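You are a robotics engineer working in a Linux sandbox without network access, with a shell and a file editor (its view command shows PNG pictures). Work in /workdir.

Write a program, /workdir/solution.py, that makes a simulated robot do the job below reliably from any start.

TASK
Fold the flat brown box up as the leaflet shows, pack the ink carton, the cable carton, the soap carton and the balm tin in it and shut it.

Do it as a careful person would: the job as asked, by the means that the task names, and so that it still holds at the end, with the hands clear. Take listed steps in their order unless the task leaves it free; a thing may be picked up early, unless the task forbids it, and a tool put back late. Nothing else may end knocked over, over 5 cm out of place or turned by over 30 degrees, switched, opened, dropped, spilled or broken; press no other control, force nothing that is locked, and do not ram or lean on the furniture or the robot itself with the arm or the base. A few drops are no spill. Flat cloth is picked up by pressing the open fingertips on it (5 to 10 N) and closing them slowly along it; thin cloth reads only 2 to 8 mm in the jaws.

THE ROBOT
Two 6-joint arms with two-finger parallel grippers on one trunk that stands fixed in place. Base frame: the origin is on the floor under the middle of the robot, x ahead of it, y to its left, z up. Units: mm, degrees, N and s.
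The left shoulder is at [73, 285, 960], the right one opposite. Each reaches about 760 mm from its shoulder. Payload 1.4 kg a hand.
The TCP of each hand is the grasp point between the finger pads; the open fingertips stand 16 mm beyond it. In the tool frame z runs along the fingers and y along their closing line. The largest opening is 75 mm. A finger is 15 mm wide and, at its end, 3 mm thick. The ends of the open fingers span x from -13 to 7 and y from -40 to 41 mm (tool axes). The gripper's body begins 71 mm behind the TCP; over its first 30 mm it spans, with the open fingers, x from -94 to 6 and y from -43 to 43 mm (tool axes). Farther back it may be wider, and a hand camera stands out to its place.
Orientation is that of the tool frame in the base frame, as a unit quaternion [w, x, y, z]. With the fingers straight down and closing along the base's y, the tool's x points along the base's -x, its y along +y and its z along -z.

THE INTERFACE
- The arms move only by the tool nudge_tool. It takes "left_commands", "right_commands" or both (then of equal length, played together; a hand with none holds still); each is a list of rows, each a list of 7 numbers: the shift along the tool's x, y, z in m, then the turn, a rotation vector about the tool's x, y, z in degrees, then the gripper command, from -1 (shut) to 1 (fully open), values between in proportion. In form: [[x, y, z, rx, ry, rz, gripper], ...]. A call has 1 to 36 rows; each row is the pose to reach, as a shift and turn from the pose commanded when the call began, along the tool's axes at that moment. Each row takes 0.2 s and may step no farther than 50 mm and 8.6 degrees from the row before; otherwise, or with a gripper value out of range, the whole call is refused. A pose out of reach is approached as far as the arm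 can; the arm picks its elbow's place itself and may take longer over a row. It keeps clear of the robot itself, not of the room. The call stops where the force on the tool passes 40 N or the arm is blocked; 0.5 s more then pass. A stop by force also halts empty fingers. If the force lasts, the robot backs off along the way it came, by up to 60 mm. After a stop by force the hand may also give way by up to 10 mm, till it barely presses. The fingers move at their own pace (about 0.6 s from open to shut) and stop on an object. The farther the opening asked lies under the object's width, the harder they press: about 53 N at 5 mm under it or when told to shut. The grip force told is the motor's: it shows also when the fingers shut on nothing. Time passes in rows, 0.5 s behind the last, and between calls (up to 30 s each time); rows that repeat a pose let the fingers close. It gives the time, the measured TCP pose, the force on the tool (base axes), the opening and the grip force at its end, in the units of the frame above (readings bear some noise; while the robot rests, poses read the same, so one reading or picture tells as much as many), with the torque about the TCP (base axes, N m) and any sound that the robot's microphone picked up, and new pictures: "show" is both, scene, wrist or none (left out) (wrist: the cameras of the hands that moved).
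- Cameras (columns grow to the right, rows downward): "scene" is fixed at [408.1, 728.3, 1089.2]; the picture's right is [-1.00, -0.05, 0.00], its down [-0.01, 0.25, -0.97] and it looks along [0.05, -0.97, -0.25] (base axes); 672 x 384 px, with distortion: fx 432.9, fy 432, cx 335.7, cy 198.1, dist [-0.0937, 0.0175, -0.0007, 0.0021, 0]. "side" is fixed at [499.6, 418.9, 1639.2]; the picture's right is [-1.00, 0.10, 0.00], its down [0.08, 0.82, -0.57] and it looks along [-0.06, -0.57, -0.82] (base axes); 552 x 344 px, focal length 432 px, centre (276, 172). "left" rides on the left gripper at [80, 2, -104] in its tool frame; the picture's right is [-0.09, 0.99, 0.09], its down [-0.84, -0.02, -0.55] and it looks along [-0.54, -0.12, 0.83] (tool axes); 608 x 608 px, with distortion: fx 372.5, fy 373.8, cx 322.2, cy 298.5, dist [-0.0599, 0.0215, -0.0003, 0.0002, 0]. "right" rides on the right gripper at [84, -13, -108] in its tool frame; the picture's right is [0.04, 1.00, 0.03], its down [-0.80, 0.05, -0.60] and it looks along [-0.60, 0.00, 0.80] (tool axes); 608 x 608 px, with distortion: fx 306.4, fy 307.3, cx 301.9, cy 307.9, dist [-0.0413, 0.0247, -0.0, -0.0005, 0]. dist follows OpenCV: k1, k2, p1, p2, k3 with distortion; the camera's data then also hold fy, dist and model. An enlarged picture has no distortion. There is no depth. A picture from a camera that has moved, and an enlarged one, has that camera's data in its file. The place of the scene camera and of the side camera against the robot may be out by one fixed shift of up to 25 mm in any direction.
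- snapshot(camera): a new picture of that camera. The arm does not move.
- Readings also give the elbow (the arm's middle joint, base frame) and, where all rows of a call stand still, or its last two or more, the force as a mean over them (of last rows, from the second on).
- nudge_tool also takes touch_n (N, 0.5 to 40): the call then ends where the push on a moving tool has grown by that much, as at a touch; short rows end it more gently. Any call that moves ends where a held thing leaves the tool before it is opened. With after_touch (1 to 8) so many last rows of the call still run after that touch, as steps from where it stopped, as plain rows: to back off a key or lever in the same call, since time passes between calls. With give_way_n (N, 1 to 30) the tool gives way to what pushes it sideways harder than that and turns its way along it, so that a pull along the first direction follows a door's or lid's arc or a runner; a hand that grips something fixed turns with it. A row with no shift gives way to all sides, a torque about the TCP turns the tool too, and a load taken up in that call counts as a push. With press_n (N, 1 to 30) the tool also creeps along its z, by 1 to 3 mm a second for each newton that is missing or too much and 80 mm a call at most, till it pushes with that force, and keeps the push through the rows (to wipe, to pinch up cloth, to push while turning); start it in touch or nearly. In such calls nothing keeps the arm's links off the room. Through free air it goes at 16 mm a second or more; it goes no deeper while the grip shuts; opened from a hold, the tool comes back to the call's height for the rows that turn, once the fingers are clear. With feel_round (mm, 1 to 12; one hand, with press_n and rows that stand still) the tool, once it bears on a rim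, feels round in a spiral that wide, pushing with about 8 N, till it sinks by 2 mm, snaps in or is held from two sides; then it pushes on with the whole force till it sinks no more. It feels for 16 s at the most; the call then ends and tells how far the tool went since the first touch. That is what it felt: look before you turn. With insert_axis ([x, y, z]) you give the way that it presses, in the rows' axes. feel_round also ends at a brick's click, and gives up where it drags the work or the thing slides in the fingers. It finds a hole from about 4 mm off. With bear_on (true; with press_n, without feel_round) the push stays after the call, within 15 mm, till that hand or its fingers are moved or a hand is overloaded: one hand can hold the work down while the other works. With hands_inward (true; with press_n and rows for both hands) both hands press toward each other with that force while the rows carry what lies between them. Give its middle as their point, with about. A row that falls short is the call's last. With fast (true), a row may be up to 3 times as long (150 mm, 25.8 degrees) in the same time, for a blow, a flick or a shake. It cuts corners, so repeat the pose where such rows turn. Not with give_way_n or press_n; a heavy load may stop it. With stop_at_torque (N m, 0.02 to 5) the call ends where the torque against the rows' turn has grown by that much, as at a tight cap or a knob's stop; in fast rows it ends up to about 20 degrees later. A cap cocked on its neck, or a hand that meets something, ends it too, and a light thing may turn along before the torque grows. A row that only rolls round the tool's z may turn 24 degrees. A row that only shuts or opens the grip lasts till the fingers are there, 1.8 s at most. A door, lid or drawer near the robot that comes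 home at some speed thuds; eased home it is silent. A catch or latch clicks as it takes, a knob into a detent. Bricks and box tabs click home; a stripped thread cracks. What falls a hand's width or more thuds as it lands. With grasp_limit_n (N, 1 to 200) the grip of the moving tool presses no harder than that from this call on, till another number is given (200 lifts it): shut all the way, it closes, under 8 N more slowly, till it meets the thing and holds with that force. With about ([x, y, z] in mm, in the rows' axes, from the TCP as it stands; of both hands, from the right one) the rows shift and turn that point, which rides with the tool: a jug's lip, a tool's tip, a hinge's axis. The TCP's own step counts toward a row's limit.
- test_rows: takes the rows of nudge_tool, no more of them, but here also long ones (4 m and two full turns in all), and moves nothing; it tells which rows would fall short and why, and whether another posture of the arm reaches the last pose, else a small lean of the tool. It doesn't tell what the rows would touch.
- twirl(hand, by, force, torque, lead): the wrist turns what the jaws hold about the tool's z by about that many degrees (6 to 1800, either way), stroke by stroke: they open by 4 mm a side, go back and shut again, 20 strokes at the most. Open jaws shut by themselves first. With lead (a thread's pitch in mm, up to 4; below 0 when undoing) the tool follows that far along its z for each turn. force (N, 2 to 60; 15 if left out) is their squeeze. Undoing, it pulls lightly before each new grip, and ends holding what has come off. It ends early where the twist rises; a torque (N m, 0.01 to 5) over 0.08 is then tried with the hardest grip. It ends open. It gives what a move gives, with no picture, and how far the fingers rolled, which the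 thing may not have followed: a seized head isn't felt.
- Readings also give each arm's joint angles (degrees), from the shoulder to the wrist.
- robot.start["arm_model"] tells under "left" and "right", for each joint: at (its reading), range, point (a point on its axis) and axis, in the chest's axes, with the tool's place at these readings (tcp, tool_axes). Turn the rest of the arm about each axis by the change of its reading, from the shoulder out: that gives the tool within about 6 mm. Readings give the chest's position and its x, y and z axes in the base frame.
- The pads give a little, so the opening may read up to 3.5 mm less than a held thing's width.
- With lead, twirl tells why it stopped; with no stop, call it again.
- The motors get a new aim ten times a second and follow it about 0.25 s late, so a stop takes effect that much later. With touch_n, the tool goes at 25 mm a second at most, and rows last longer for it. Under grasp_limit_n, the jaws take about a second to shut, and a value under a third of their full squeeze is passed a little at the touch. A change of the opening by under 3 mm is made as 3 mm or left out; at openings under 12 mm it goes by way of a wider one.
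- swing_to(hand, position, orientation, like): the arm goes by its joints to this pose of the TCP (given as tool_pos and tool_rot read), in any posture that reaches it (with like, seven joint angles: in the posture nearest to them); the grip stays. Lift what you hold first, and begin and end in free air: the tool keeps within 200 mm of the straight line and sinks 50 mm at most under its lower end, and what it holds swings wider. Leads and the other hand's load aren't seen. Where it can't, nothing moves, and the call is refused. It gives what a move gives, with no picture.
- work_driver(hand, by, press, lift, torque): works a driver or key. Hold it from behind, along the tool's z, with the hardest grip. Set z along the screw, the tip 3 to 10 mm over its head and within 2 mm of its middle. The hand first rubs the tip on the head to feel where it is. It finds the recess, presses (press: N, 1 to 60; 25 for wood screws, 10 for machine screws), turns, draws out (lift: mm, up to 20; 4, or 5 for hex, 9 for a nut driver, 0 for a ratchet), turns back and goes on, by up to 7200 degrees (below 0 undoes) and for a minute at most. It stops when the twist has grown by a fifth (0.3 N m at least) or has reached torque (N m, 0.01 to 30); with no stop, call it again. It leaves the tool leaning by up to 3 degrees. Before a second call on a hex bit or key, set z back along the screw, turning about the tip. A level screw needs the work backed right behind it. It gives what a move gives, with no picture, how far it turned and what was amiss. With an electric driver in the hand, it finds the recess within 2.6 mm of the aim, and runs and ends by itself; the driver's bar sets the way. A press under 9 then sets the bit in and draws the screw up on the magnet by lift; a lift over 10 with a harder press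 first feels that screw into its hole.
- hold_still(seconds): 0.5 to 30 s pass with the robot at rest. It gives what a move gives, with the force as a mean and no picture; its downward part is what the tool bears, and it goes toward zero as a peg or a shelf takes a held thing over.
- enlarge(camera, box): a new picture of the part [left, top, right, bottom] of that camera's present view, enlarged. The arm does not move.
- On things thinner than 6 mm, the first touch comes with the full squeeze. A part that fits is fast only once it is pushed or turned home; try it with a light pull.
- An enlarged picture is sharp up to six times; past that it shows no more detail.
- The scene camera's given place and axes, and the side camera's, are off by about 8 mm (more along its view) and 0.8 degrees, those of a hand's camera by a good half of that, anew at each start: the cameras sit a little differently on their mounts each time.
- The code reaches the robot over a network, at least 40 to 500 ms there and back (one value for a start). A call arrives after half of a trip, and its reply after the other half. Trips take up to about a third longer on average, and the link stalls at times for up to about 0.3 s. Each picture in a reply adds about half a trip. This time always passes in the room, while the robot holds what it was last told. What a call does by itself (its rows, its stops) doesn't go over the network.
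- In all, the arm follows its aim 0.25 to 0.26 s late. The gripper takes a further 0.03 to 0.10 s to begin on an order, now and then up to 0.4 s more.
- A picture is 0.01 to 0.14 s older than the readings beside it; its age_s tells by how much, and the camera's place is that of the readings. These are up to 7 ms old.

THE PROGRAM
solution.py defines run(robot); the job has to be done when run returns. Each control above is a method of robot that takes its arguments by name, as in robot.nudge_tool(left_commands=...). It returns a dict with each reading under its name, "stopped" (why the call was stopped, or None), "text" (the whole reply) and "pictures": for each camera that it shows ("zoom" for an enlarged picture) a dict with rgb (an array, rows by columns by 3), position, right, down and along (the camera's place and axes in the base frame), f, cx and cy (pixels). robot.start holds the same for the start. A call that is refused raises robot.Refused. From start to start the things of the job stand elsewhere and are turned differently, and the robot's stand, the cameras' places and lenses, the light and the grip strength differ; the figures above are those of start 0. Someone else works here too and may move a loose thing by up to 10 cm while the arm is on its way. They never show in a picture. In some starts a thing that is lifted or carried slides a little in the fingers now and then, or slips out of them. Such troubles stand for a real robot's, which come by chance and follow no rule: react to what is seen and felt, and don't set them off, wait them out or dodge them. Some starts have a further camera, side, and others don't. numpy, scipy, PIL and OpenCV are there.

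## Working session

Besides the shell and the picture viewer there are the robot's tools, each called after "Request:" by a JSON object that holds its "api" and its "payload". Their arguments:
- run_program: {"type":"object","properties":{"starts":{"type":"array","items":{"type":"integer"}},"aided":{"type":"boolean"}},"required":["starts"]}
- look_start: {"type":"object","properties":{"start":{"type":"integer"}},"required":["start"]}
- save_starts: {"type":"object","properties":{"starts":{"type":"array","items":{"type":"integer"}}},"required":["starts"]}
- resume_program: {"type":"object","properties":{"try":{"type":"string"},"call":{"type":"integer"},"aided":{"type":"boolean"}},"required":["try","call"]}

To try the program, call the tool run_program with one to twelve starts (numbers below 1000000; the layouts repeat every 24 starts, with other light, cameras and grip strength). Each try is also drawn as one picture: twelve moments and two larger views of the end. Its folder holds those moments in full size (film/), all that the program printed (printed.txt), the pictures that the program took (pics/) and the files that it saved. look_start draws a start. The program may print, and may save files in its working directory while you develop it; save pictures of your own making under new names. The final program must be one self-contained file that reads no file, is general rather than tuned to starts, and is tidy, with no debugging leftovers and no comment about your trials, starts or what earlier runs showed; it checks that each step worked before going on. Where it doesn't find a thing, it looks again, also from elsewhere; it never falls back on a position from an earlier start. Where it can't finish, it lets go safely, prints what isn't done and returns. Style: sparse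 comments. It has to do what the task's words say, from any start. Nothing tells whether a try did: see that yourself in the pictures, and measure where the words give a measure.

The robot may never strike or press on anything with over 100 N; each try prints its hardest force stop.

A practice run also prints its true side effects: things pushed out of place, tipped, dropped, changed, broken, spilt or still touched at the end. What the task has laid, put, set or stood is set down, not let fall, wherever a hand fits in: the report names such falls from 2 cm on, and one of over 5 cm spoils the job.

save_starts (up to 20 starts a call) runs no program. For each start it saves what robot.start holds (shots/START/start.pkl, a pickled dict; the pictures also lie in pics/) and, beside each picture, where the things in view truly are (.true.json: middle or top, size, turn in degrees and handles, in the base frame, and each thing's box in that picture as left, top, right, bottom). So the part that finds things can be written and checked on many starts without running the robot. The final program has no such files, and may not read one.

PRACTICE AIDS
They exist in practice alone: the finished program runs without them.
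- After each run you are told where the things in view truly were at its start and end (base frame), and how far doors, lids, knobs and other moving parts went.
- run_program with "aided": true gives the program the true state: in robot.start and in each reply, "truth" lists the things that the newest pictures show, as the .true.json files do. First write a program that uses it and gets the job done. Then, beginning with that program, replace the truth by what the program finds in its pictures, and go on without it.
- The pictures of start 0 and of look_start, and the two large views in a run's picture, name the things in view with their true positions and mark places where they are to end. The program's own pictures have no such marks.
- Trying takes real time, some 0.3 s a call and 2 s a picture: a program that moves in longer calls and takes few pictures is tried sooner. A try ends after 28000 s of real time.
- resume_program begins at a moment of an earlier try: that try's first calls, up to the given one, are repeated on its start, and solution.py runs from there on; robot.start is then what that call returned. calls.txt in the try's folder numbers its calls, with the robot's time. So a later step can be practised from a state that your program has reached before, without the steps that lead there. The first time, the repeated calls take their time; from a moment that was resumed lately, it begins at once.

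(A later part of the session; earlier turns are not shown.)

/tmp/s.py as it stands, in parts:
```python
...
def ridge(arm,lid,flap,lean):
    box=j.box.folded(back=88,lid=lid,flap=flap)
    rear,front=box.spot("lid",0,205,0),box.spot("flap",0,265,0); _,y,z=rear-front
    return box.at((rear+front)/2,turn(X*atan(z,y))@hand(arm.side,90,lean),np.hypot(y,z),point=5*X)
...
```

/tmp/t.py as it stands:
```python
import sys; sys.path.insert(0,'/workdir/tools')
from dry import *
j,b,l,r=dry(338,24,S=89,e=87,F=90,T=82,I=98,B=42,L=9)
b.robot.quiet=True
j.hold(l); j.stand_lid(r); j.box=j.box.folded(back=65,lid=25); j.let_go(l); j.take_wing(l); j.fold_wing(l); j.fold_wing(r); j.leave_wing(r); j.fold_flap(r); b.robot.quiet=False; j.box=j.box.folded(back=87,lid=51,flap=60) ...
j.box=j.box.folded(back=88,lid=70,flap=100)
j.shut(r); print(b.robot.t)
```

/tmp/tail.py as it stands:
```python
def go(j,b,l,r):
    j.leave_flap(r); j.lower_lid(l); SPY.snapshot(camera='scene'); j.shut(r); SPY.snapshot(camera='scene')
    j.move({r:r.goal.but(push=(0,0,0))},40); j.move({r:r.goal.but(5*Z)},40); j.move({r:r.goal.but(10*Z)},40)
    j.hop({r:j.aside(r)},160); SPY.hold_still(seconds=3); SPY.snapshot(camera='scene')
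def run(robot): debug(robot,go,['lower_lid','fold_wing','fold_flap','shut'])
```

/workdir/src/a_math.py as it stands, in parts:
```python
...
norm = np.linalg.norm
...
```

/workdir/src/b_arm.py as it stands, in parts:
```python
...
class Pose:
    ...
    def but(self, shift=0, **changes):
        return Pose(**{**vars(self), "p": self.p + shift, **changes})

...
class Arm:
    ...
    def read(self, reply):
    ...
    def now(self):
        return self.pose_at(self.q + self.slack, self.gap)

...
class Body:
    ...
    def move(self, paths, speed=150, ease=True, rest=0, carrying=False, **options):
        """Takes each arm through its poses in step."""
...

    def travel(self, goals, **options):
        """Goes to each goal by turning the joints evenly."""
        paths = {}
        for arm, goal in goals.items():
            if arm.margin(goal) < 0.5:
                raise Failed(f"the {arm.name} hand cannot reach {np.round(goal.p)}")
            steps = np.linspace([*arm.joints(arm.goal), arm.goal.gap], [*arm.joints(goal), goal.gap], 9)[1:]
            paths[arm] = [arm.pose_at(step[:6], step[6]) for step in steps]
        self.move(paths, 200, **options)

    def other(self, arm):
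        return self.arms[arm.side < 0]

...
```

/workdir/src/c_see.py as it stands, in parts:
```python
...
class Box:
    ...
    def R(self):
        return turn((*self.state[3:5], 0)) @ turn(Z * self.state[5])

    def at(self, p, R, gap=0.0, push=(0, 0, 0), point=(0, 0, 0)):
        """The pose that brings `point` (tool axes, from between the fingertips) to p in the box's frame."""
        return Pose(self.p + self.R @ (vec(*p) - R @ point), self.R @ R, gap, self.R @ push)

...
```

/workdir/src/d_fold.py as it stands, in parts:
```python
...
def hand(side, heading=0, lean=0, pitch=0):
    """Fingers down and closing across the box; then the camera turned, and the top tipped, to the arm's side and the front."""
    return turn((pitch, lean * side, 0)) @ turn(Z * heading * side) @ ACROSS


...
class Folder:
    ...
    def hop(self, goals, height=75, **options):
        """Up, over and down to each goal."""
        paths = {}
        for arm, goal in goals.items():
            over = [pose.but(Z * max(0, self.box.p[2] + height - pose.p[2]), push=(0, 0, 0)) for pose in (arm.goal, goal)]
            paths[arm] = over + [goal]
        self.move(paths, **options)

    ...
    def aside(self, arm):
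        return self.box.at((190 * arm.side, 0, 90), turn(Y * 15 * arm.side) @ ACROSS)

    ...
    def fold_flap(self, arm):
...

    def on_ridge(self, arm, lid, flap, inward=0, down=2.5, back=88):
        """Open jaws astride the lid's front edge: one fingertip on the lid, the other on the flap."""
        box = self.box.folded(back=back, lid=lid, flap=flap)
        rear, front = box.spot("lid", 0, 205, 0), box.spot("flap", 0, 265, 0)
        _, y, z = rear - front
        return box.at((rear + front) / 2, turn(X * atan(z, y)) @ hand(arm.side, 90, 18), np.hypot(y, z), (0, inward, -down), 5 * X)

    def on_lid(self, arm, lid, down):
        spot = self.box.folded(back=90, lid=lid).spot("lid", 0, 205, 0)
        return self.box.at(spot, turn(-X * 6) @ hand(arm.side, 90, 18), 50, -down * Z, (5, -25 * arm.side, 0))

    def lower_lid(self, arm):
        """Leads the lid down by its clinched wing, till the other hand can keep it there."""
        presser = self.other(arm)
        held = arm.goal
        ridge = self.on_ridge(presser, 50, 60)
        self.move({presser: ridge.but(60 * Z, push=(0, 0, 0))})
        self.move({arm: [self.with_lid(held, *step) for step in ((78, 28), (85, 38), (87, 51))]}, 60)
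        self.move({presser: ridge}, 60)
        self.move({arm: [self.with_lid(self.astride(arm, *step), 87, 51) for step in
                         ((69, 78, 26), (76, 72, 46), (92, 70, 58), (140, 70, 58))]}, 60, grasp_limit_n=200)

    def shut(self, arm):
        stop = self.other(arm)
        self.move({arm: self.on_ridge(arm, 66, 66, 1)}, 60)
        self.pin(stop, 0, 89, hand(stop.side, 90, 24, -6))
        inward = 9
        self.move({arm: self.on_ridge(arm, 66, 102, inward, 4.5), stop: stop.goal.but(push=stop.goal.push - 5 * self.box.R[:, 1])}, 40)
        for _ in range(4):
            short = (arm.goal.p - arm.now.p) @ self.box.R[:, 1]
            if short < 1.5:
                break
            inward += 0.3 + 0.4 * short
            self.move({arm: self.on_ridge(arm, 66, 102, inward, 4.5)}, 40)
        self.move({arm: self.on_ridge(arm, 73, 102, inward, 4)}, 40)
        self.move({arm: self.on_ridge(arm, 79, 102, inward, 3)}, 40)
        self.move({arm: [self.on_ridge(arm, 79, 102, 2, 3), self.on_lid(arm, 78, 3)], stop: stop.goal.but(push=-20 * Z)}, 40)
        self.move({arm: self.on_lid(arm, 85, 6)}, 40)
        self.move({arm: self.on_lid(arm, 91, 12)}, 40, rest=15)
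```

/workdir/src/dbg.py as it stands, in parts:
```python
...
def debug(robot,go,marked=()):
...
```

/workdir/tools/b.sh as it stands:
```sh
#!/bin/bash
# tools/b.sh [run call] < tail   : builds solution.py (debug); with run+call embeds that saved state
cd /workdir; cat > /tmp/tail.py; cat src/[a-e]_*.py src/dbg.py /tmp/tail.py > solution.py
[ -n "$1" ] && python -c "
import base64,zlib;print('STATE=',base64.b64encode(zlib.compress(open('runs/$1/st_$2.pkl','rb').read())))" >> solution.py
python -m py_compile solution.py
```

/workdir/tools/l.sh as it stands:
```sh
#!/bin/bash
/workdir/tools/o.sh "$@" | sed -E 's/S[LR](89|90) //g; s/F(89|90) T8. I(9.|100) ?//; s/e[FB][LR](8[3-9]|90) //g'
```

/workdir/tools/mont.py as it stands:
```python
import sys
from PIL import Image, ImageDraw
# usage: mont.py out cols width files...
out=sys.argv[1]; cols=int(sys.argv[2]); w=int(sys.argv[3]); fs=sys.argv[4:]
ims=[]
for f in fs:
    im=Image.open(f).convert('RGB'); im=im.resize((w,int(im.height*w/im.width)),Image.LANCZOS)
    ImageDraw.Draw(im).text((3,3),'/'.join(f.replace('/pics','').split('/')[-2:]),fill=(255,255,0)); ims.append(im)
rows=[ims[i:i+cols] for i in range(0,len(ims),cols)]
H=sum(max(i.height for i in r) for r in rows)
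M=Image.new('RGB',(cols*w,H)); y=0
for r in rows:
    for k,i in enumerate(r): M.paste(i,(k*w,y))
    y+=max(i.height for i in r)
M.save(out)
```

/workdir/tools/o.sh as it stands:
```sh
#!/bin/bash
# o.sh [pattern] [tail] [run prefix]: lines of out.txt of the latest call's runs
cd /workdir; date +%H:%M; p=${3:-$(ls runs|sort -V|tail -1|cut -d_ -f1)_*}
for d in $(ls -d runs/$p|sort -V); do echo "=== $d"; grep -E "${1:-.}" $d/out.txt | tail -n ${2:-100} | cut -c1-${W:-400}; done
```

```bash
cd /workdir && python - <<'E'
s=open('src/d_fold.py').read()
i=s.index("    def shut(")
s=s[:i].replace("hand(arm.side, 90, 18)","hand(arm.side, 90, 30)")+'''    def shut(self, arm):
        stop = self.other(arm)
        behind = self.box.at((0, 74, 36), hand(stop.side, 90, 45, -10), point=5 * X)
        inward = self.box.R[:, 1]
        self.move({arm: self.on_ridge(arm, 66, 66, 1), stop: behind.but(self.box.R @ (140 * stop.side, 25, 50))}, 80)
        self.move({stop: [behind.but(25 * inward), behind]}, 80)
        self.move({arm: self.on_ridge(arm, 66, 102, 8, 4.5), stop: behind.but(push=-8 * inward)}, 40)
        self.body.insist(inward, arm, stop)
        force = arm.goal.push @ inward
        self.move({arm: self.on_ridge(arm, 73, 102, force, 4)}, 40)
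        self.move({arm: self.on_ridge(arm, 79, 102, force, 3)}, 40)
        self.move({arm: [self.on_ridge(arm, 79, 102, 2, 3), self.on_lid(arm, 78, 3)], stop: behind.but(push=-2 * inward)}, 40)
        self.move({arm: self.on_lid(arm, 85, 6)}, 40)
        self.move({arm: self.on_lid(arm, 91, 12)}, 40, rest=15)
'''
s=s.replace("down=2.5, back=88","down=2.5, back=89")
open('src/d_fold.py','w').write(s)
s=open('src/b_arm.py').read()
s=s.replace('''    def travel(''','''    def insist(self, way, *arms, limit=18):
        """Pushes harder or less hard along `way` till the fingertips are at their goals."""
        for _ in range(5):
            short = {arm: (arm.goal.p - arm.now.p) @ way for arm in arms}
            if max(map(abs, short.values())) < 1.5:
                return True
            more = {arm: 0.2 * short[arm] - 0.12 * (sum(short.values()) - 2 * short[arm]) for arm in arms}
            if max(norm(arm.goal.push + more[arm] * way) for arm in arms) > limit:
                break
            self.move({arm: arm.goal.but(push=arm.goal.push + more[arm] * way) for arm in arms}, 40)
        return False

    def travel(''')
open('src/b_arm.py','w').write(s)
E
python /tmp/t.py;  tools/b.sh 042_start19 150 <<'E'
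def go(j,b,l,r):
    j.fold_flap(r); j.lower_lid(l); SPY.snapshot(camera='scene'); j.shut(r); SPY.snapshot(camera='scene')
    j.move({r:r.goal.but(push=(0,0,0)),l:l.goal.but(15*j.box.R[:,1],push=(0,0,0))},40); j.move({r:r.goal.but(5*Z)},40); j.move({r:r.goal.but(10*Z)},40)
    j.hop({r:j.aside(r),l:j.aside(l)},120); SPY.hold_still(seconds=20); SPY.snapshot(camera='scene'); SPY.snapshot(camera='right')
def run(robot): debug(robot,go,['lower_lid','fold_wing','fold_flap','shut'])
E
```

```text
32 lower_lid r:28J4  
33 lower_lid l:13plat  Lf:L=0 Lf:fl=0 Lf:wL=0
34 lower_lid r:30J4  Lf:L=0 Lf:fl=0 Lf:wL=0 Rf:L=0 Rf:fl=0
35 lower_lid l:9J4  Lf:L=3 Lf:fl=4 Lf:wL=0 Rf:L=0 Rf:fl=0 Lf:SL=7
36 shut r:35J3 l:15J6  Rf:L=4
37 shut l:32J3 gap 41 body-fB Rf:L=4 Lf:B=0 Lf:L=0
38 shut r:47J3 l:37J3 gap 44 body-fB Lf:B=0 Lf:L=0 Rf:L=4 Rf:fl=0
39 shut r:45plat  Lf:B=0 Lf:L=0 Rf:L=0 Rf:fl=0
40 shut r:41plat  Lf:B=0 Lf:L=0 Rf:T=0 Rf:I=0 Rf:L=0 Rf:fl=0 Rf:F=7
41 shut r:41plat l:37J3 gap 36 body-body Lf:B=0 Lf:L=0 Rf:F=7 Rf:T=0 Rf:I=0 Rf:L=0 Rf:fl=1
42 shut r:44J3 gap 36 body-body Lf:B=0 Lf:L=0 Rf:L=0
43 shut r:45J3 gap 36 body-j5 Lf:B=0 Lf:L=0 Rf:L=0 Rf:F=6 Rf:T=6
125.2
```

```bash
cd /workdir && sed -i 's/0.2 \* short\[arm\] - 0.12 \*/0.18 * short[arm] - 0.25 */' src/b_arm.py && cp /tmp/tail.py /tmp/tail2.py && tools/b.sh 042_start19 150 < /tmp/tail2.py
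```

```text
(no output)
```

Request:
{"api": "resume_program", "payload": {"try": "042_start19", "call": 150, "aided": true}}

```text
start 19: the program ran to its end; ended at 492 s after 28 calls; force stops 0; side effects: none; picture: runs/046_start19/film.png
truly, at the start (base frame, mm): flat brown box middle [431.0, 29.0, 742.0], turned -87.0 degrees; ink carton middle [458.0, 304.0, 750.0], turned -101.0 degrees; flat brown box inside top [433.0, 30.0, 744.0], turned -87.0 degrees; cable carton middle [485.0, -168.0, 749.0], turned -94.0 degrees; soap carton middle [331.0, 285.0, 750.0], turned -9.0 degrees; balm tin middle [356.0, -170.0, 750.0], turned -111.0 degrees; flat brown box right front ear middle [345.0, -96.0, 742.0], turned to -0.0 degrees (shut 90.0, open 0.0); flat brown box left front ear middle [333.0, 146.0, 742.0], turned to -0.0 degrees (shut 90.0, open 0.0); flat brown box inner wall middle [283.0, 22.0, 742.0], turned to -0.0 degrees (shut 90.0, open 0.0); flat brown box wall top middle [311.0, 24.0, 742.0], turned to -0.0 degrees (shut 90.0, open 0.0); flat brown box front wall middle [339.0, 25.0, 742.0], turned to -0.0 degrees (shut 90.0, open 0.0); flat brown box left side middle [425.0, 151.0, 742.0], turned to 0.0 degrees (shut 90.0, open 0.0); flat brown box right side middle [437.0, -92.0, 742.0], turned to 0.0 degrees (shut 90.0, open 0.0); flat brown box left back ear middle [516.0, 155.0, 742.0], turned to 0.0 degrees (shut 90.0, open 0.0); flat brown box right back ear middle [528.0, -87.0, 742.0], turned to 0.0 degrees (shut 90.0, open 0.0); flat brown box back wall middle [523.0, 34.0, 742.0], turned to -0.0 degrees (shut 90.0, open 0.0)
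truly, at the end (base frame, mm): flat brown box middle [351.0, -54.0, 742.0], turned -85.0 degrees; ink carton middle [458.0, 304.0, 750.0], turned -101.0 degrees; flat brown box inside top [353.0, -54.0, 744.0], turned -85.0 degrees; cable carton middle [484.0, -175.0, 749.0], turned -84.0 degrees; soap carton middle [331.0, 285.0, 750.0], turned -9.0 degrees; balm tin middle [352.0, -207.0, 750.0], turned -79.0 degrees; flat brown box right side middle [359.0, -150.0, 768.0], turned to 89.4 degrees (shut 90.0, open 0.0); flat brown box right front ear middle [294.0, -126.0, 768.0], turned to 89.6 degrees (shut 90.0, open 0.0); flat brown box right back ear middle [422.0, -117.0, 768.0], turned to 84.9 degrees (shut 90.0, open 0.0); flat brown box wall top middle [288.0, -59.0, 793.0], turned to 81.4 degrees (shut 90.0, open 0.0); flat brown box inner wall middle [292.0, -59.0, 769.0], turned to 97.7 degrees (shut 90.0, open 0.0); flat brown box front wall middle [285.0, -59.0, 768.0], turned to 89.5 degrees (shut 90.0, open 0.0); flat brown box right lid wing middle [487.0, -132.0, 835.0], turned to 99.2 degrees (shut 90.0, open 0.0); flat brown box back wall middle [438.0, -47.0, 757.0], turned to 34.3 degrees (shut 90.0, open 0.0); flat brown box left side middle [343.0, 42.0, 768.0], turned to 89.4 degrees (shut 90.0, open 0.0); flat brown box lid middle [493.0, -42.0, 822.0], turned to 21.8 degrees (shut 90.0, open 0.0)
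truly, parts that move: flat brown box right front ear turns from 90 (shut) to 0 (open) degrees: -0 at the start, -0 to 89.6 on the way, 89.6 at the end; flat brown box left front ear turns from 90 (shut) to 0 (open) degrees: -0 at the start, -0 to -0 on the way, -0 at the end; flat brown box inner wall turns from 90 (shut) to 0 (open) degrees: -0 at the start, -0 to 99.4 on the way, 97.7 at the end; flat brown box wall top turns from 90 (shut) to 0 (open) degrees: -0 at the start, -0 to 81.4 on the way, 81.4 at the end; flat brown box front wall turns from 90 (shut) to 0 (open) degrees: -0 at the start, -0 to 89.7 on the way, 89.5 at the end; flat brown box left side turns from 90 (shut) to 0 (open) degrees: 0 at the start, 0 to 89.4 on the way, 89.4 at the end; flat brown box right side turns from 90 (shut) to 0 (open) degrees: 0 at the start, 0 to 89.5 on the way, 89.4 at the end; flat brown box left back ear turns from 90 (shut) to 0 (open) degrees: 0 at the start, 0 to 96.5 on the way, 84.6 at the end
```

```bash
cd /workdir && tools/l.sh
```

```text
11:24
=== runs/046_start19
151 fold_flap/hop R 62,79,222 d 2,-1,-4 f 2,-2,9 g61 | 342,19,743,-89,0 T81 I98 B72 L17 wL172 wR100
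152 fold_flap R 47,89,184 d 2,4,1 f 0,-2,3 g9 | 341,18,743,-89,0 T81 I98 B72 L17 fl6 wL172 wR100
153 fold_flap/grip R 48,88,183 d 3,3,0 f 0,-1,2 g2 | 341,19,743,-90,0 T81 I98 B72 L17 fl11 wL172 wR100
154 fold_flap/twist L -69,125,97 d 0,-1,-1 f 2,0,-1 g5 R 49,138,156 d 4,1,4 f -1,0,-1 g2 | 341,21,743,-90,0 T81 B47 L21 fl100 wL172 wR100
155 fold_flap/twist L -71,84,111 d -2,-3,-2 f 0,1,0 g5 R 48,79,180 d 3,2,3 f -1,2,-2 g2 | 340,20,743,-90,0 T81 B72 L17 fl58 wL172 wR100
156 fold_flap R 62,41,202 d 2,0,0 f 0,-1,0 g30 | 342,18,743,-89,0 T81 B72 L17 fl55 wL172 wR100
## 156 422s fold_flap(right) | 342,18,743,-89,0 T81 I98? B72 L17 fl55 wL172 wR100
157 lower_lid R -3,-23,180 d 2,0,0 f 0,0,0 g52 | 343,17,743,-89,0 B72 L17 fl55 wL172 wR100
158 lower_lid L -72,23,93 d -3,2,-2 f -2,-2,2 g5 | 346,17,747,-84,2 B85 L52 fl-51 wL172 wR100
159 lower_lid R -1,-40,128 d 3,-17,8 f -3,1,-11 g54 | 349,24,742,-84,0 B81 L60 fl-91 wL172 wR99
160 lower_lid L -140,12,83 d 0,1,-1 f 1,1,0 g58 | 361,22,742,-44,0 B54 L31 fl-40 wL103
## 160 434s lower_lid(left) | 361,22,742,-44,0 eBR88? B54 L31 fl-40 wL103 wR99?
162 shut L -136,99,90 d 0,-1,0 f -1,0,1 g0 R 1,-36,90 d 5,2,-2 f -1,0,-2 g52 | 380,1,743,-58,0 B45 L27 fl-40 wL103
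163 shut L 4,75,39 d 1,1,0 f -2,0,3 g0 | 364,-73,742,-78,0 eBL96 B36 L24 fl-40 wL111
164 shut L -5,34,40 d -8,-40,0 f -2,0,4 g0 R 3,-5,94 d 7,27,6 f -1,1,-2 g42 | 340,-81,743,-70,1 eBL93 B30 L21 fl-40 wL109
165 shut/insist L 17,163,59 d 13,88,19 f -2,0,2 g0 R 24,-98,67 d 28,-66,-20 f 0,-1,-2 g42 | 385,-48,742,-98,0 B31 L21 fl-40 wL102
166 shut R 22,-102,46 d 26,-67,-29 f 1,0,3 g42 | 385,-48,743,-98,0 B31 L21 fl-40 wL102
167 shut R 14,-96,33 d 19,-59,-31 f 0,0,0 g42 | 386,-48,743,-98,0 B31 L21 fl-40 wL102
168 shut L 2,69,39 d -2,-5,0 f -2,-1,4 g0 R 4,-46,73 d 8,-2,-4 f -1,0,-2 g51 | 349,-56,742,-84,0 eBL95 B34 L22 fl-39 wL102
169 shut R 9,-51,59 d 13,-5,-7 f 1,0,2 g51 | 349,-56,742,-84,0 eBL95 B34 L22 fl-39 wL102
170 shut R 18,-54,44 d 23,-8,-12 f 1,0,1 g51 | 349,-56,743,-84,0 eBL95 B34 L22 wL102
## 170 460s shut(right) | 349,-56,743,-84,0 eBL95 B34 L22 fl-39? wL102 wR99?
172  L 5,88,39 d 1,-1,-1 f -2,1,3 g0 R 0,-46,52 d 4,0,-4 f 2,0,7 g51 | 349,-56,748,-84,5 B34 L22 fl-39 wL102
173  R -2,-46,62 d 2,0,0 f 0,0,0 g51 | 349,-56,748,-84,5 B34 L22 fl-39 wL102
174  R -3,-46,71 d 1,0,-1 f -1,0,-1 g51 | 349,-56,748,-84,5 B34 L22 fl-39 wL102
175 hop L -189,-1,89 d 1,-1,-1 f 0,0,1 g0 R 191,0,89 d 1,0,-1 f -1,0,-2 g0 | 351,-54,742,-85,0 B34 L22 wL102 wR99
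## 178 491s end | 351,-54,742,-85,0 eBL85? B34 L22 fl-39? wL102? wR99
```

```bash
cd /workdir && python - <<'E'
s=open('src/d_fold.py').read()
s=s.replace('''        self.move({presser: ridge.but(60 * Z, push=(0, 0, 0))})
''','''        over = ridge.but(50 * Z, push=(0, 0, 0))
        self.move({presser: over.but(self.box.R @ (120 * presser.side, 30, 40))})
''').replace('''        self.move({presser: ridge}, 60)
''','''        self.move({presser: over})
        self.move({presser: ridge}, 60)
''')
open('src/d_fold.py','w').write(s)
E
tools/b.sh 046_start19 156 <<'E'
def go(j,b,l,r):
    j.lower_lid(l); SPY.snapshot(camera='scene'); j.shut(r); SPY.snapshot(camera='scene')
    j.move({r:r.goal.but(push=(0,0,0)),l:l.goal.but(15*j.box.R[:,1],push=(0,0,0))},40); j.move({r:r.goal.but(5*Z)},40); j.move({r:r.goal.but(10*Z)},40)
    j.hop({r:j.aside(r),l:j.aside(l)},120); SPY.hold_still(seconds=20); SPY.snapshot(camera='scene'); SPY.snapshot(camera='right')
def run(robot): debug(robot,go,['lower_lid','fold_wing','fold_flap','shut'])
E
```

```text
(no output)
```

Request:
{"api": "resume_program", "payload": {"try": "046_start19", "call": 156, "aided": true}}

```text
start 19: the program ran to its end; ended at 494 s after 24 calls; force stops 0; side effects: none; picture: runs/047_start19/film.png
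truly, at the start (base frame, mm): flat brown box middle [431.0, 29.0, 742.0], turned -87.0 degrees; ink carton middle [458.0, 304.0, 750.0], turned -101.0 degrees; flat brown box inside top [433.0, 30.0, 744.0], turned -87.0 degrees; cable carton middle [485.0, -168.0, 749.0], turned -94.0 degrees; soap carton middle [331.0, 285.0, 750.0], turned -9.0 degrees; balm tin middle [356.0, -170.0, 750.0], turned -111.0 degrees; flat brown box right front ear middle [345.0, -96.0, 742.0], turned to -0.0 degrees (shut 90.0, open 0.0); flat brown box left front ear middle [333.0, 146.0, 742.0], turned to -0.0 degrees (shut 90.0, open 0.0); flat brown box inner wall middle [283.0, 22.0, 742.0], turned to -0.0 degrees (shut 90.0, open 0.0); flat brown box wall top middle [311.0, 24.0, 742.0], turned to -0.0 degrees (shut 90.0, open 0.0); flat brown box front wall middle [339.0, 25.0, 742.0], turned to -0.0 degrees (shut 90.0, open 0.0); flat brown box left side middle [425.0, 151.0, 742.0], turned to 0.0 degrees (shut 90.0, open 0.0); flat brown box right side middle [437.0, -92.0, 742.0], turned to 0.0 degrees (shut 90.0, open 0.0); flat brown box left back ear middle [516.0, 155.0, 742.0], turned to 0.0 degrees (shut 90.0, open 0.0); flat brown box right back ear middle [528.0, -87.0, 742.0], turned to 0.0 degrees (shut 90.0, open 0.0); flat brown box back wall middle [523.0, 34.0, 742.0], turned to -0.0 degrees (shut 90.0, open 0.0)
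truly, at the end (base frame, mm): flat brown box middle [326.0, 20.0, 743.0], turned -88.0 degrees; ink carton middle [458.0, 304.0, 750.0], turned -101.0 degrees; cable carton middle [485.0, -168.0, 749.0], turned -94.0 degrees; soap carton middle [331.0, 285.0, 750.0], turned -9.0 degrees; balm tin middle [356.0, -170.0, 750.0], turned -111.0 degrees; flat brown box right side middle [329.0, -76.0, 768.0], turned to 89.8 degrees (shut 90.0, open 0.0); flat brown box right lid wing middle [334.0, -69.0, 771.0], turned to 99.3 degrees (shut 90.0, open 0.0); flat brown box left side middle [323.0, 117.0, 768.0], turned to 89.8 degrees (shut 90.0, open 0.0); flat brown box left lid wing middle [328.0, 108.0, 771.0], turned to 102.9 degrees (shut 90.0, open 0.0); flat brown box left back ear middle [387.0, 91.0, 768.0], turned to 89.5 degrees (shut 90.0, open 0.0); flat brown box right back ear middle [391.0, -46.0, 768.0], turned to 89.5 degrees (shut 90.0, open 0.0); flat brown box right front ear middle [265.0, -49.0, 768.0], turned to 89.6 degrees (shut 90.0, open 0.0); flat brown box lid middle [333.0, 20.0, 789.0], turned to 95.4 degrees (shut 90.0, open 0.0); flat brown box wall top middle [262.0, 18.0, 792.0], turned to 91.5 degrees (shut 90.0, open 0.0); flat brown box lid flap middle [271.0, 18.0, 765.0], turned to 84.3 degrees (shut 90.0, open 0.0); flat brown box back wall middle [393.0, 22.0, 768.0], turned to 87.7 degrees (shut 90.0, open 0.0)
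truly, parts that move: flat brown box right front ear turns from 90 (shut) to 0 (open) degrees: -0 at the start, -0 to 89.6 on the way, 89.6 at the end; flat brown box left front ear turns from 90 (shut) to 0 (open) degrees: -0 at the start, -0 to -0 on the way, -0 at the end; flat brown box inner wall turns from 90 (shut) to 0 (open) degrees: -0 at the start, -0 to 97.7 on the way, 87.7 at the end; flat brown box wall top turns from 90 (shut) to 0 (open) degrees: -0 at the start, -0 to 91.5 on the way, 91.5 at the end; flat brown box front wall turns from 90 (shut) to 0 (open) degrees: -0 at the start, -0 to 89.5 on the way, 89.4 at the end; flat brown box left side turns from 90 (shut) to 0 (open) degrees: 0 at the start, 0 to 89.8 on the way, 89.8 at the end; flat brown box right side turns from 90 (shut) to 0 (open) degrees: 0 at the start, 0 to 89.8 on the way, 89.8 at the end; flat brown box left back ear turns from 90 (shut) to 0 (open) degrees: 0 at the start, 0 to 90 on the way, 89.5 at the end
```

```bash
cd /workdir && tools/l.sh
```

```text
11:27
=== runs/047_start19
157 lower_lid R 118,6,209 d 2,0,-1 f 0,0,1 g52 | 343,17,743,-89,0 B72 L17 fl55 wL172 wR100
158 lower_lid L -69,17,93 d 0,-4,-3 f -1,0,0 g5 | 337,16,746,-90,2 B90 L47 fl55 wL172 wR100
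159 lower_lid R -3,-22,172 d 1,1,1 f -2,-1,-4 g52 | 338,17,746,-90,2 B90 L47 fl55 wL172 wR100
160 lower_lid R -1,-22,121 d 3,1,1 f -1,-1,-4 g52 | 340,21,742,-90,0 B90 L48 fl58 wL172 wR99
161 lower_lid L -140,12,83 d 0,2,0 f -3,-2,2 g57 | 340,22,742,-90,0 B90 L50 fl58 wL103 wR99
## 161 436s lower_lid(left) | 340,22,742,-90,0 eBR90? B90 L50 fl58 wL103 wR99
163 shut L -137,99,90 d 0,-1,0 f -1,0,2 g0 R 1,-38,89 d 5,0,-3 f 0,1,-1 g52 | 340,21,742,-90,0 B90 L67 fl58 wL103 wR99
164 shut L 4,74,40 d 0,0,1 f -2,0,2 g0 | 340,21,742,-90,0 B90 L67 fl59 wL103 wR99
165 shut L 0,62,38 d -4,-12,-1 f -1,-5,3 g0 R 6,-26,84 d 11,6,-3 f -1,6,-2 g40 | 330,21,742,-87,0 B86 L73 fl118 wL103 wR99
166 shut/insist L 4,74,40 d 1,0,1 f -1,-1,1 g0 R 7,-31,83 d 11,2,-5 f 1,0,1 g40 | 339,19,743,-88,1 B87 L74 fl92 wL103 wR99
167 shut/insist L 4,74,40 d 1,0,0 f -2,0,3 g0 R 7,-31,83 d 11,1,-5 f 1,-1,1 g40 | 339,19,743,-88,1 B87 L74 fl90 wL103 wR99
168 shut R 6,-33,72 d 11,3,-3 f 0,-1,-1 g41 | 339,19,743,-88,0 F89 T92 I88 B86 L79 fl94 wL103 wR99
169 shut R 5,-36,63 d 10,2,-1 f -3,3,-5 g40 | 339,19,742,-88,0 F89 T92 I88 B87 L83 fl97 wL103 wR99
170 shut L 1,68,39 d -3,-6,-1 f 0,-1,2 g0 R -1,-42,74 d 4,2,-2 f 0,-1,-1 g50 | 329,21,742,-88,0 F89 T92 I88 B86 L82 fl93 wL103 wR99
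171 shut R 4,-47,61 d 9,-1,-5 f 1,0,0 g50 | 325,17,742,-88,0 F89 T92 I88 B87 L91 fl89 wL103 wR99
172 shut R 7,-48,52 d 11,-2,-5 f 0,0,-8 g49 | 325,16,742,-88,0 F89 T92 I88 B88 L95 fl84 wL103 wR99
## 172 462s shut(right) | 325,16,742,-88,0 SL89? F89 T92 I88 B88 L95 fl84 wL103 wR99
174  L 4,87,39 d 1,-3,0 f -2,1,4 g0 R 0,-46,55 d 4,0,-2 f -1,0,-1 g50 | 326,20,742,-88,0 F89 T92 I88 B88 L95 fl84 wL103 wR99
175  R -3,-45,61 d 2,1,0 f 0,0,1 g50 | 326,20,743,-88,0 F89 T92 I88 B88 L95 fl84 wL103 wR99
176  R -3,-45,72 d 1,1,0 f 0,0,0 g50 | 326,20,743,-88,0 F89 T92 I88 B88 L95 fl84 wL103 wR99
177 hop L -189,0,89 d 1,0,-1 f 0,0,1 g0 R 190,-1,88 d 0,-1,-2 f 0,0,0 g0 | 326,20,743,-88,0 T92 I88 B88 L95 fl84 wL103 wR99
## 180 493s end | 326,20,743,-88,0 F89? T92 I88? B88 L95 fl84 wL103 wR99
```

```bash
cd /workdir; ls runs/047_start19/pics | tail -5; python tools/mont.py /tmp/m.png 2 640 $(ls runs/047_start19/pics/*.png | tail -4)
```

```text
223_scene.png
230_scene.json
230_scene.png
231_right.json
231_right.png
```

View /tmp/m.png

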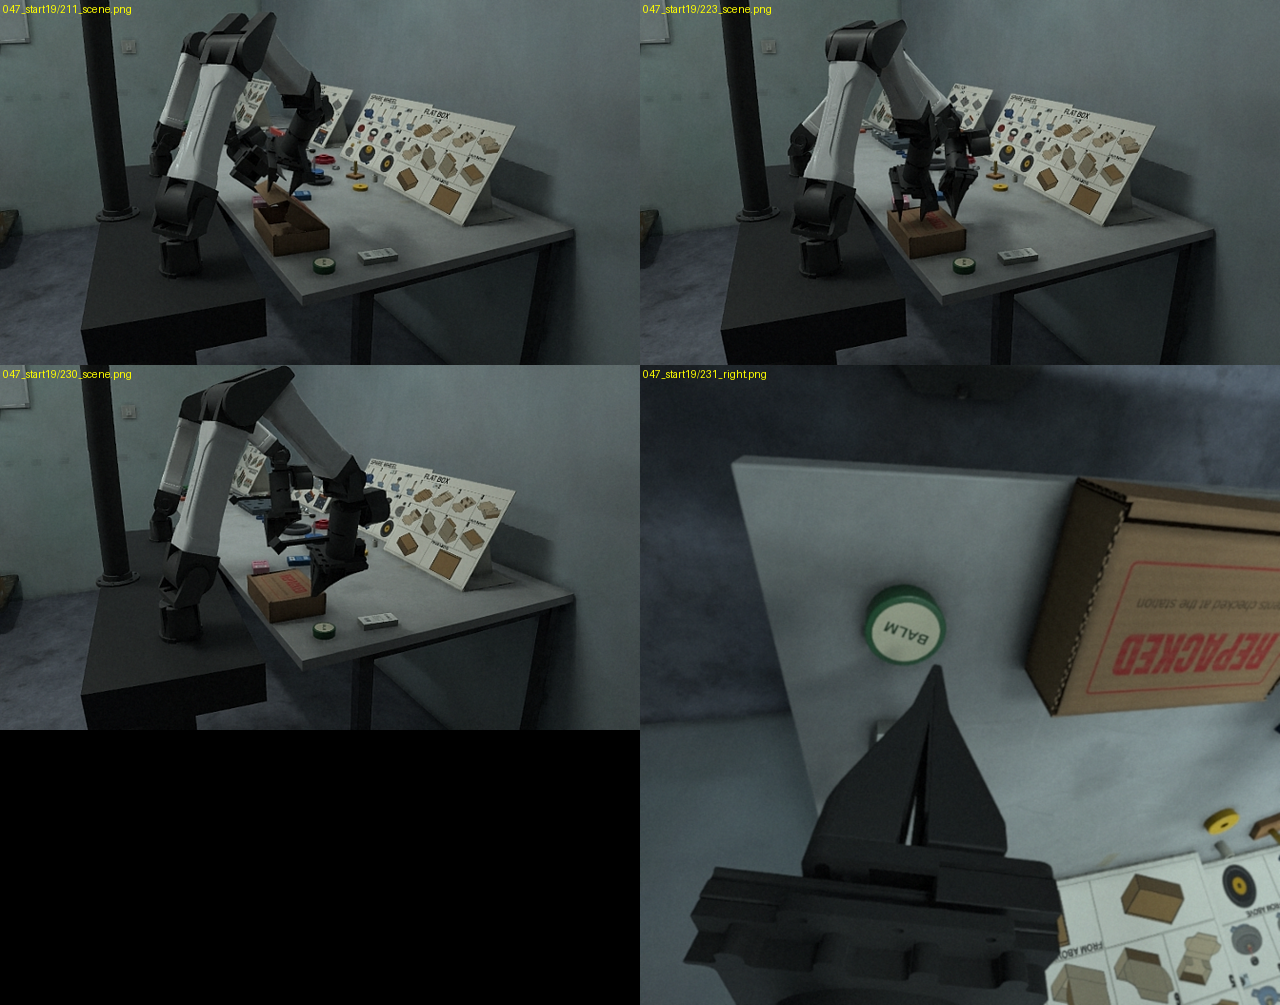

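```bash
cd /workdir && sed -n 122,330p src/c_see.py
```

```text
# ---------------------------------------------------------------- cameras

def arm_parts(arm):
    frames = links(arm.side, arm.q + arm.offsets)
    joints = [p + arm.base for p, _ in frames[1:5]] + [frames[4][0] + arm.base - 55 * frames[3][1][:, 0]]
    cube = block(*[(-36, 36)] * 3)
    return hand_parts(arm.now) + [np.vstack([a + cube, b + cube]) for a, b in zip(joints, joints[1:])]


class View:
    """A picture from a hand's camera."""

    def __init__(self, picture, arm, other):
        self.arm, self.q, self.raw = arm, arm.q + arm.slack, picture["rgb"]
        self.focal = vec(picture["f"], picture.get("fy", picture["f"]))
        self.centre, self.dist = vec(picture["cx"], picture["cy"]), picture.get("dist", np.zeros(5))
        p, R = arm.reading
        self.seat = R.T @ (picture["position"] - p) - TIP, R.T @ np.c_[picture["right"], picture["down"], picture["along"]]
        self.locate()
        self.hidden = np.zeros(self.raw.shape[:2], np.uint8)
        for part in hand_parts(arm.now)[:4] + arm_parts(other):
            if self.faces(part).any():
                hull = cv2.convexHull(self.project(part).astype(np.int32))
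                margin = 5 * self.focal[0] / norm(part - self.p, axis=1).mean() + 3
                cv2.fillConvexPoly(self.hidden, hull, 1)
                cv2.polylines(self.hidden, [hull], True, 1, int(2 * margin))

    def locate(self):
        hand = self.arm.pose_at(self.q)
        self.p = hand.p + hand.R @ (self.seat[0] + self.arm.mount[:3])
        self.R = hand.R @ turn(self.arm.mount[3:]) @ self.seat[1]

    def faces(self, points):
        rays = points - self.p
        return rays @ self.R[:, 2] > 0.5 * norm(rays, axis=-1)

    def project(self, points):
        local = (points - self.p) @ self.R
        xy = local[..., :2] / np.maximum(local[..., 2:], 0.3 * norm(local, axis=-1, keepdims=True))
        r2 = np.minimum((xy ** 2).sum(-1, keepdims=True), 3)
        k1, k2, p1, p2, _ = self.dist
        skew = vec(p2, p1)
        return self.centre + self.focal * (xy * (1 + k1 * r2 + k2 * r2 ** 2 + 2 * (xy @ skew)[..., None]) + r2 * skew)

    def sees(self, points):
        return self.faces(points) & (sample(1 - self.hidden, self.project(points)) > 0)

    def colours(self):
        """The picture, balanced so that the table is grey."""
        return cv2.GaussianBlur(self.raw.astype(np.float32), (0, 0), 0.8) * self.arm.gains.astype(np.float32)


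def sample(image, pixels):
    found = cv2.remap(image, pixels.astype(np.float32).reshape(len(pixels), -1, 2), None, cv2.INTER_LINEAR)
    return found.reshape(pixels.shape[:-1] + image.shape[2:])


def grid(xs, ys, z, step):
    x, y = np.meshgrid(np.arange(*xs, step), np.arange(*ys, step))
    return np.stack([x, y, np.full(x.shape, z)], -1).astype(float)


def is_card(colours):
    r, g, b = np.moveaxis(np.log(colours + 3), -1, 0)
    return (r - b > 0.33) & (r - b < 1.2) & (g - b > 0.33 * (r - b)) & (g - b < 0.8 * (r - b))


def balance(arm, views, z):
    table = grid((300, 680), (-240, 420), z, 4)
    pixels = np.vstack([sample(cv2.blur(view.raw, (3, 3)), view.project(table))[view.sees(table)] for view in views]) + 1.0
    warmth = np.log(pixels[:, 0] / pixels[:, 2])
    pixels = pixels[warmth < np.percentile(warmth, 15) + 0.25]
    arm.gains = 128 / np.median(pixels[pixels.sum(1) > np.median(pixels.sum(1))], axis=0)


def find_edges(view, feature, points, outward, along, radius, least=2.0):
    """Looks across projected edges for the place where `feature` ends; gives pixels, normals and which were found."""
    pixels = view.project(points)
    normals = (view.project(points + along) - pixels) @ [[0, -1], [1, 0]]
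    normals /= norm(normals, axis=1, keepdims=True) + 1e-9
    normals *= np.sign(((view.project(points + outward) - pixels) * normals).sum(1, keepdims=True))
    steps = np.arange(-radius - 4, radius + 4.5)
    lines = pixels[:, None] + steps[:, None] * normals[:, None]
    values = sample(feature, lines)
    fall = -gaussian_filter1d(values, 1.0, axis=1, order=1)
    usable = gaussian_filter1d(sample(1.0 - view.hidden, lines), 1.5, axis=1, mode="constant") > 0.98
    usable &= np.roll(values, -2, 1) < 0.6 * np.roll(values, 3, 1)
    best = (fall * usable * np.exp(-0.35 * (steps / radius) ** 2)).argmax(1).clip(1, len(steps) - 2)
    before, peak, after = (fall[range(len(best)), best + k] for k in (-1, 0, 1))
    shift = steps[best] + np.clip((before - after) / (2 * (before - 2 * peak + after) - 1e-6), -1, 1)
    return pixels + shift[:, None] * normals, normals, (peak > least) & usable[range(len(best)), best]


def silhouette(view, box):
    """Edge points on the faces turned to the camera, and the numbers of those that stand against the background."""
    points, outward, up = (box.place(EDGE + shift, OWNER) for shift in (0, OUTWARD, Z))
    local = EDGE + np.outer(((view.p - points) * (up - points)).sum(1) > 0, CARD * Z)
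    outward, points = outward - points, box.place(local, OWNER)
    pixels, covered = view.project(points), np.zeros_like(view.hidden)
    for k in range(len(LOOPS)):
        cv2.fillPoly(covered, [(pixels[LOOP == k] * 8).astype(np.int32)], int(not 0 < k <= len(SLOTS)), shift=3)
    away = view.project(points + outward) - pixels
    beyond = pixels + 2.5 * away / (norm(away, axis=1, keepdims=True) + 1e-9)
    return local, np.flatnonzero(view.sees(points) & (sample(covered, beyond) == 0)), covered


def descend(errors, state, prior, spread, scale):
    """Robust Gauss-Newton steps on the entries that have a spread; gives the state and its information."""
    free = np.flatnonzero(spread)
    state = state.copy()
    for _ in range(2):
        now = errors(state)
        slopes = np.array([errors(state + 0.05 * step) - now for step in np.eye(len(state))[free]]).T / 0.05
        change = np.zeros(len(free))
        for _ in range(6):
            weights = 1 / (scale ** 2 + (now + slopes @ change) ** 2) / 4
            information = slopes.T * weights @ slopes + np.diag(spread[free] ** -2.0)
            change = -np.linalg.solve(information, slopes.T @ (weights * now) + (state - prior)[free] / spread[free] ** 2)
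        state[free] += change
    return state, information


def fit_box(views, box, spread, radii=(20, 10, 5, 3)):
    """The box near `box` whose outline matches the pictures, with how much of each panel's outline was found."""
    features = [view.colours() @ np.float32([1, 0, -1]) for view in views]
    fitted = Box(box.state)
    for radius in radii:
        matches, shown = [], np.zeros(len(NAMES))
        for view, feature in zip(views, features):
            local, chosen, _ = silhouette(view, fitted)
            if len(chosen):
                local, owners, out = local[chosen], OWNER[chosen], OUTWARD[chosen]
                points, outward, along = (fitted.place(local + shift, owners) for shift in (0, out, np.cross(Z, out)))
                pixels, normals, found = find_edges(view, feature, points, outward - points, along - points, radius)
                matches.append((view, local[found], owners[found], pixels[found], normals[found]))
                shown += np.bincount(owners, minlength=len(NAMES))

        def errors(state):
            return np.concatenate([[]] + [((view.project(Box(state).place(local, owners)) - pixels) * normals).sum(1)
                                          for view, local, owners, pixels, normals in matches])

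        fitted.state, fitted.information = descend(errors, fitted.state, box.state, spread.state, max(radius / 5, 0.7))
    owners = np.concatenate([[]] + [match[2] for match in matches]).astype(int)
    fitted.shown = shown
    fitted.found = np.bincount(owners[abs(errors(fitted.state)) < 1 + len(views) / 2], minlength=len(NAMES))
    fitted.support = fitted.found.sum() / (shown.sum() + 10)
    return fitted


def guess_blank(views, z):
    """The two likeliest poses of the flat blank, facing opposite ways."""
    step, half = 4, 80
    table = grid((-200, 1000), (-720, 720), z, step)
    votes = sum((2.0 * is_card(sample(view.colours(), view.project(table))) - 1) * view.sees(table) for view in views)
    votes = (votes / (sum(view.sees(table) for view in views) + 0.5)).astype(np.float32)
    guesses = []
    for yaw in range(-180, 180, 3):
        shape = np.zeros((2 * half + 1, 2 * half + 1), np.float32)
        for *_, outline in PANELS.values():
            cv2.fillPoly(shape, [np.round(outline @ turn(Z * yaw)[:2, :2].T / step + half).astype(np.int32)], 1)
        _, score, _, (column, row) = cv2.minMaxLoc(cv2.matchTemplate(votes, shape, cv2.TM_CCORR))
        guesses.append((score, *table[row + half, column + half], 0, 0, yaw))
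    best = max(guesses)
    return [Box(guess[1:]) for guess in (best, max(g for g in guesses if abs(wrap(g[-1] - best[-1])) > 90))]


def sight_blank(views, box, radii):
    """Where each picture by itself puts the flat blank, for those that show it well."""
    fits = [(view, fit_box([view], box, Box((25, 25, 15, 3, 3, 5)), radii)) for view in views]
    return [(view, fit) for view, fit in fits if fit.support > 0.55 and fit.found.sum() > 60]


def calibrate(arms, rounds):
    """Finds the joint, base and camera offsets with which all sightings of each round agree; gives the last box."""
    spread = np.tile(vec(0.7, 0.7, 0.7, 3, 3, 3, 10, 10, 5, 4, 4, 4, 0.4, 0.4, 0.4), 2)
    wobble = np.diag(vec(0.6, 0.6, 0.6, 0.15, 0.15, 0.15) ** 2)
    start = np.concatenate([np.r_[arm.offsets, arm.base, arm.mount] for arm in arms] + [[rounds[0][0].z]] +
                           [sightings[0].flat for sightings in rounds])

    def errors(x):
        for arm, values in zip(arms, x[:30].reshape(2, 15)):
            arm.offsets, arm.base, arm.mount = values[:6], values[6:9], values[9:]
        out = [x[:30] / spread]
        for sightings, (px, py, yaw) in zip(rounds, x[31:].reshape(-1, 3)):
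            for seen in sightings:
                view = seen.view
                view.locate()
                twist = np.degrees(cv2.Rodrigues(view.R @ seen.R @ turn(-Z * yaw))[0].ravel())
                out.append(seen.weight @ np.r_[view.p + view.R @ seen.p - (px, py, x[30]), twist])
        return np.concatenate(out)

    for seen in itertools.chain(*rounds):
        seen.weight = np.linalg.inv(np.linalg.cholesky(seen.covariance + wobble))
    x = least_squares(errors, start, loss="soft_l1", max_nfev=15).x
    x = least_squares(errors, x, loss="cauchy", f_scale=2.5, max_nfev=15).x
    errors(x)
    return Box((x[-3], x[-2], x[30], 0, 0, x[-1]))


class Sighting:
    """The blank's pose in the axes of the camera that saw it."""

    def __init__(self, view, fit):
        self.view, self.p, self.R = view, view.R.T @ (fit.p - view.p), view.R.T @ fit.R
        self.z, self.flat, self.covariance = fit.p[2], fit.state[[0, 1, 5]], np.linalg.inv(fit.information)
```

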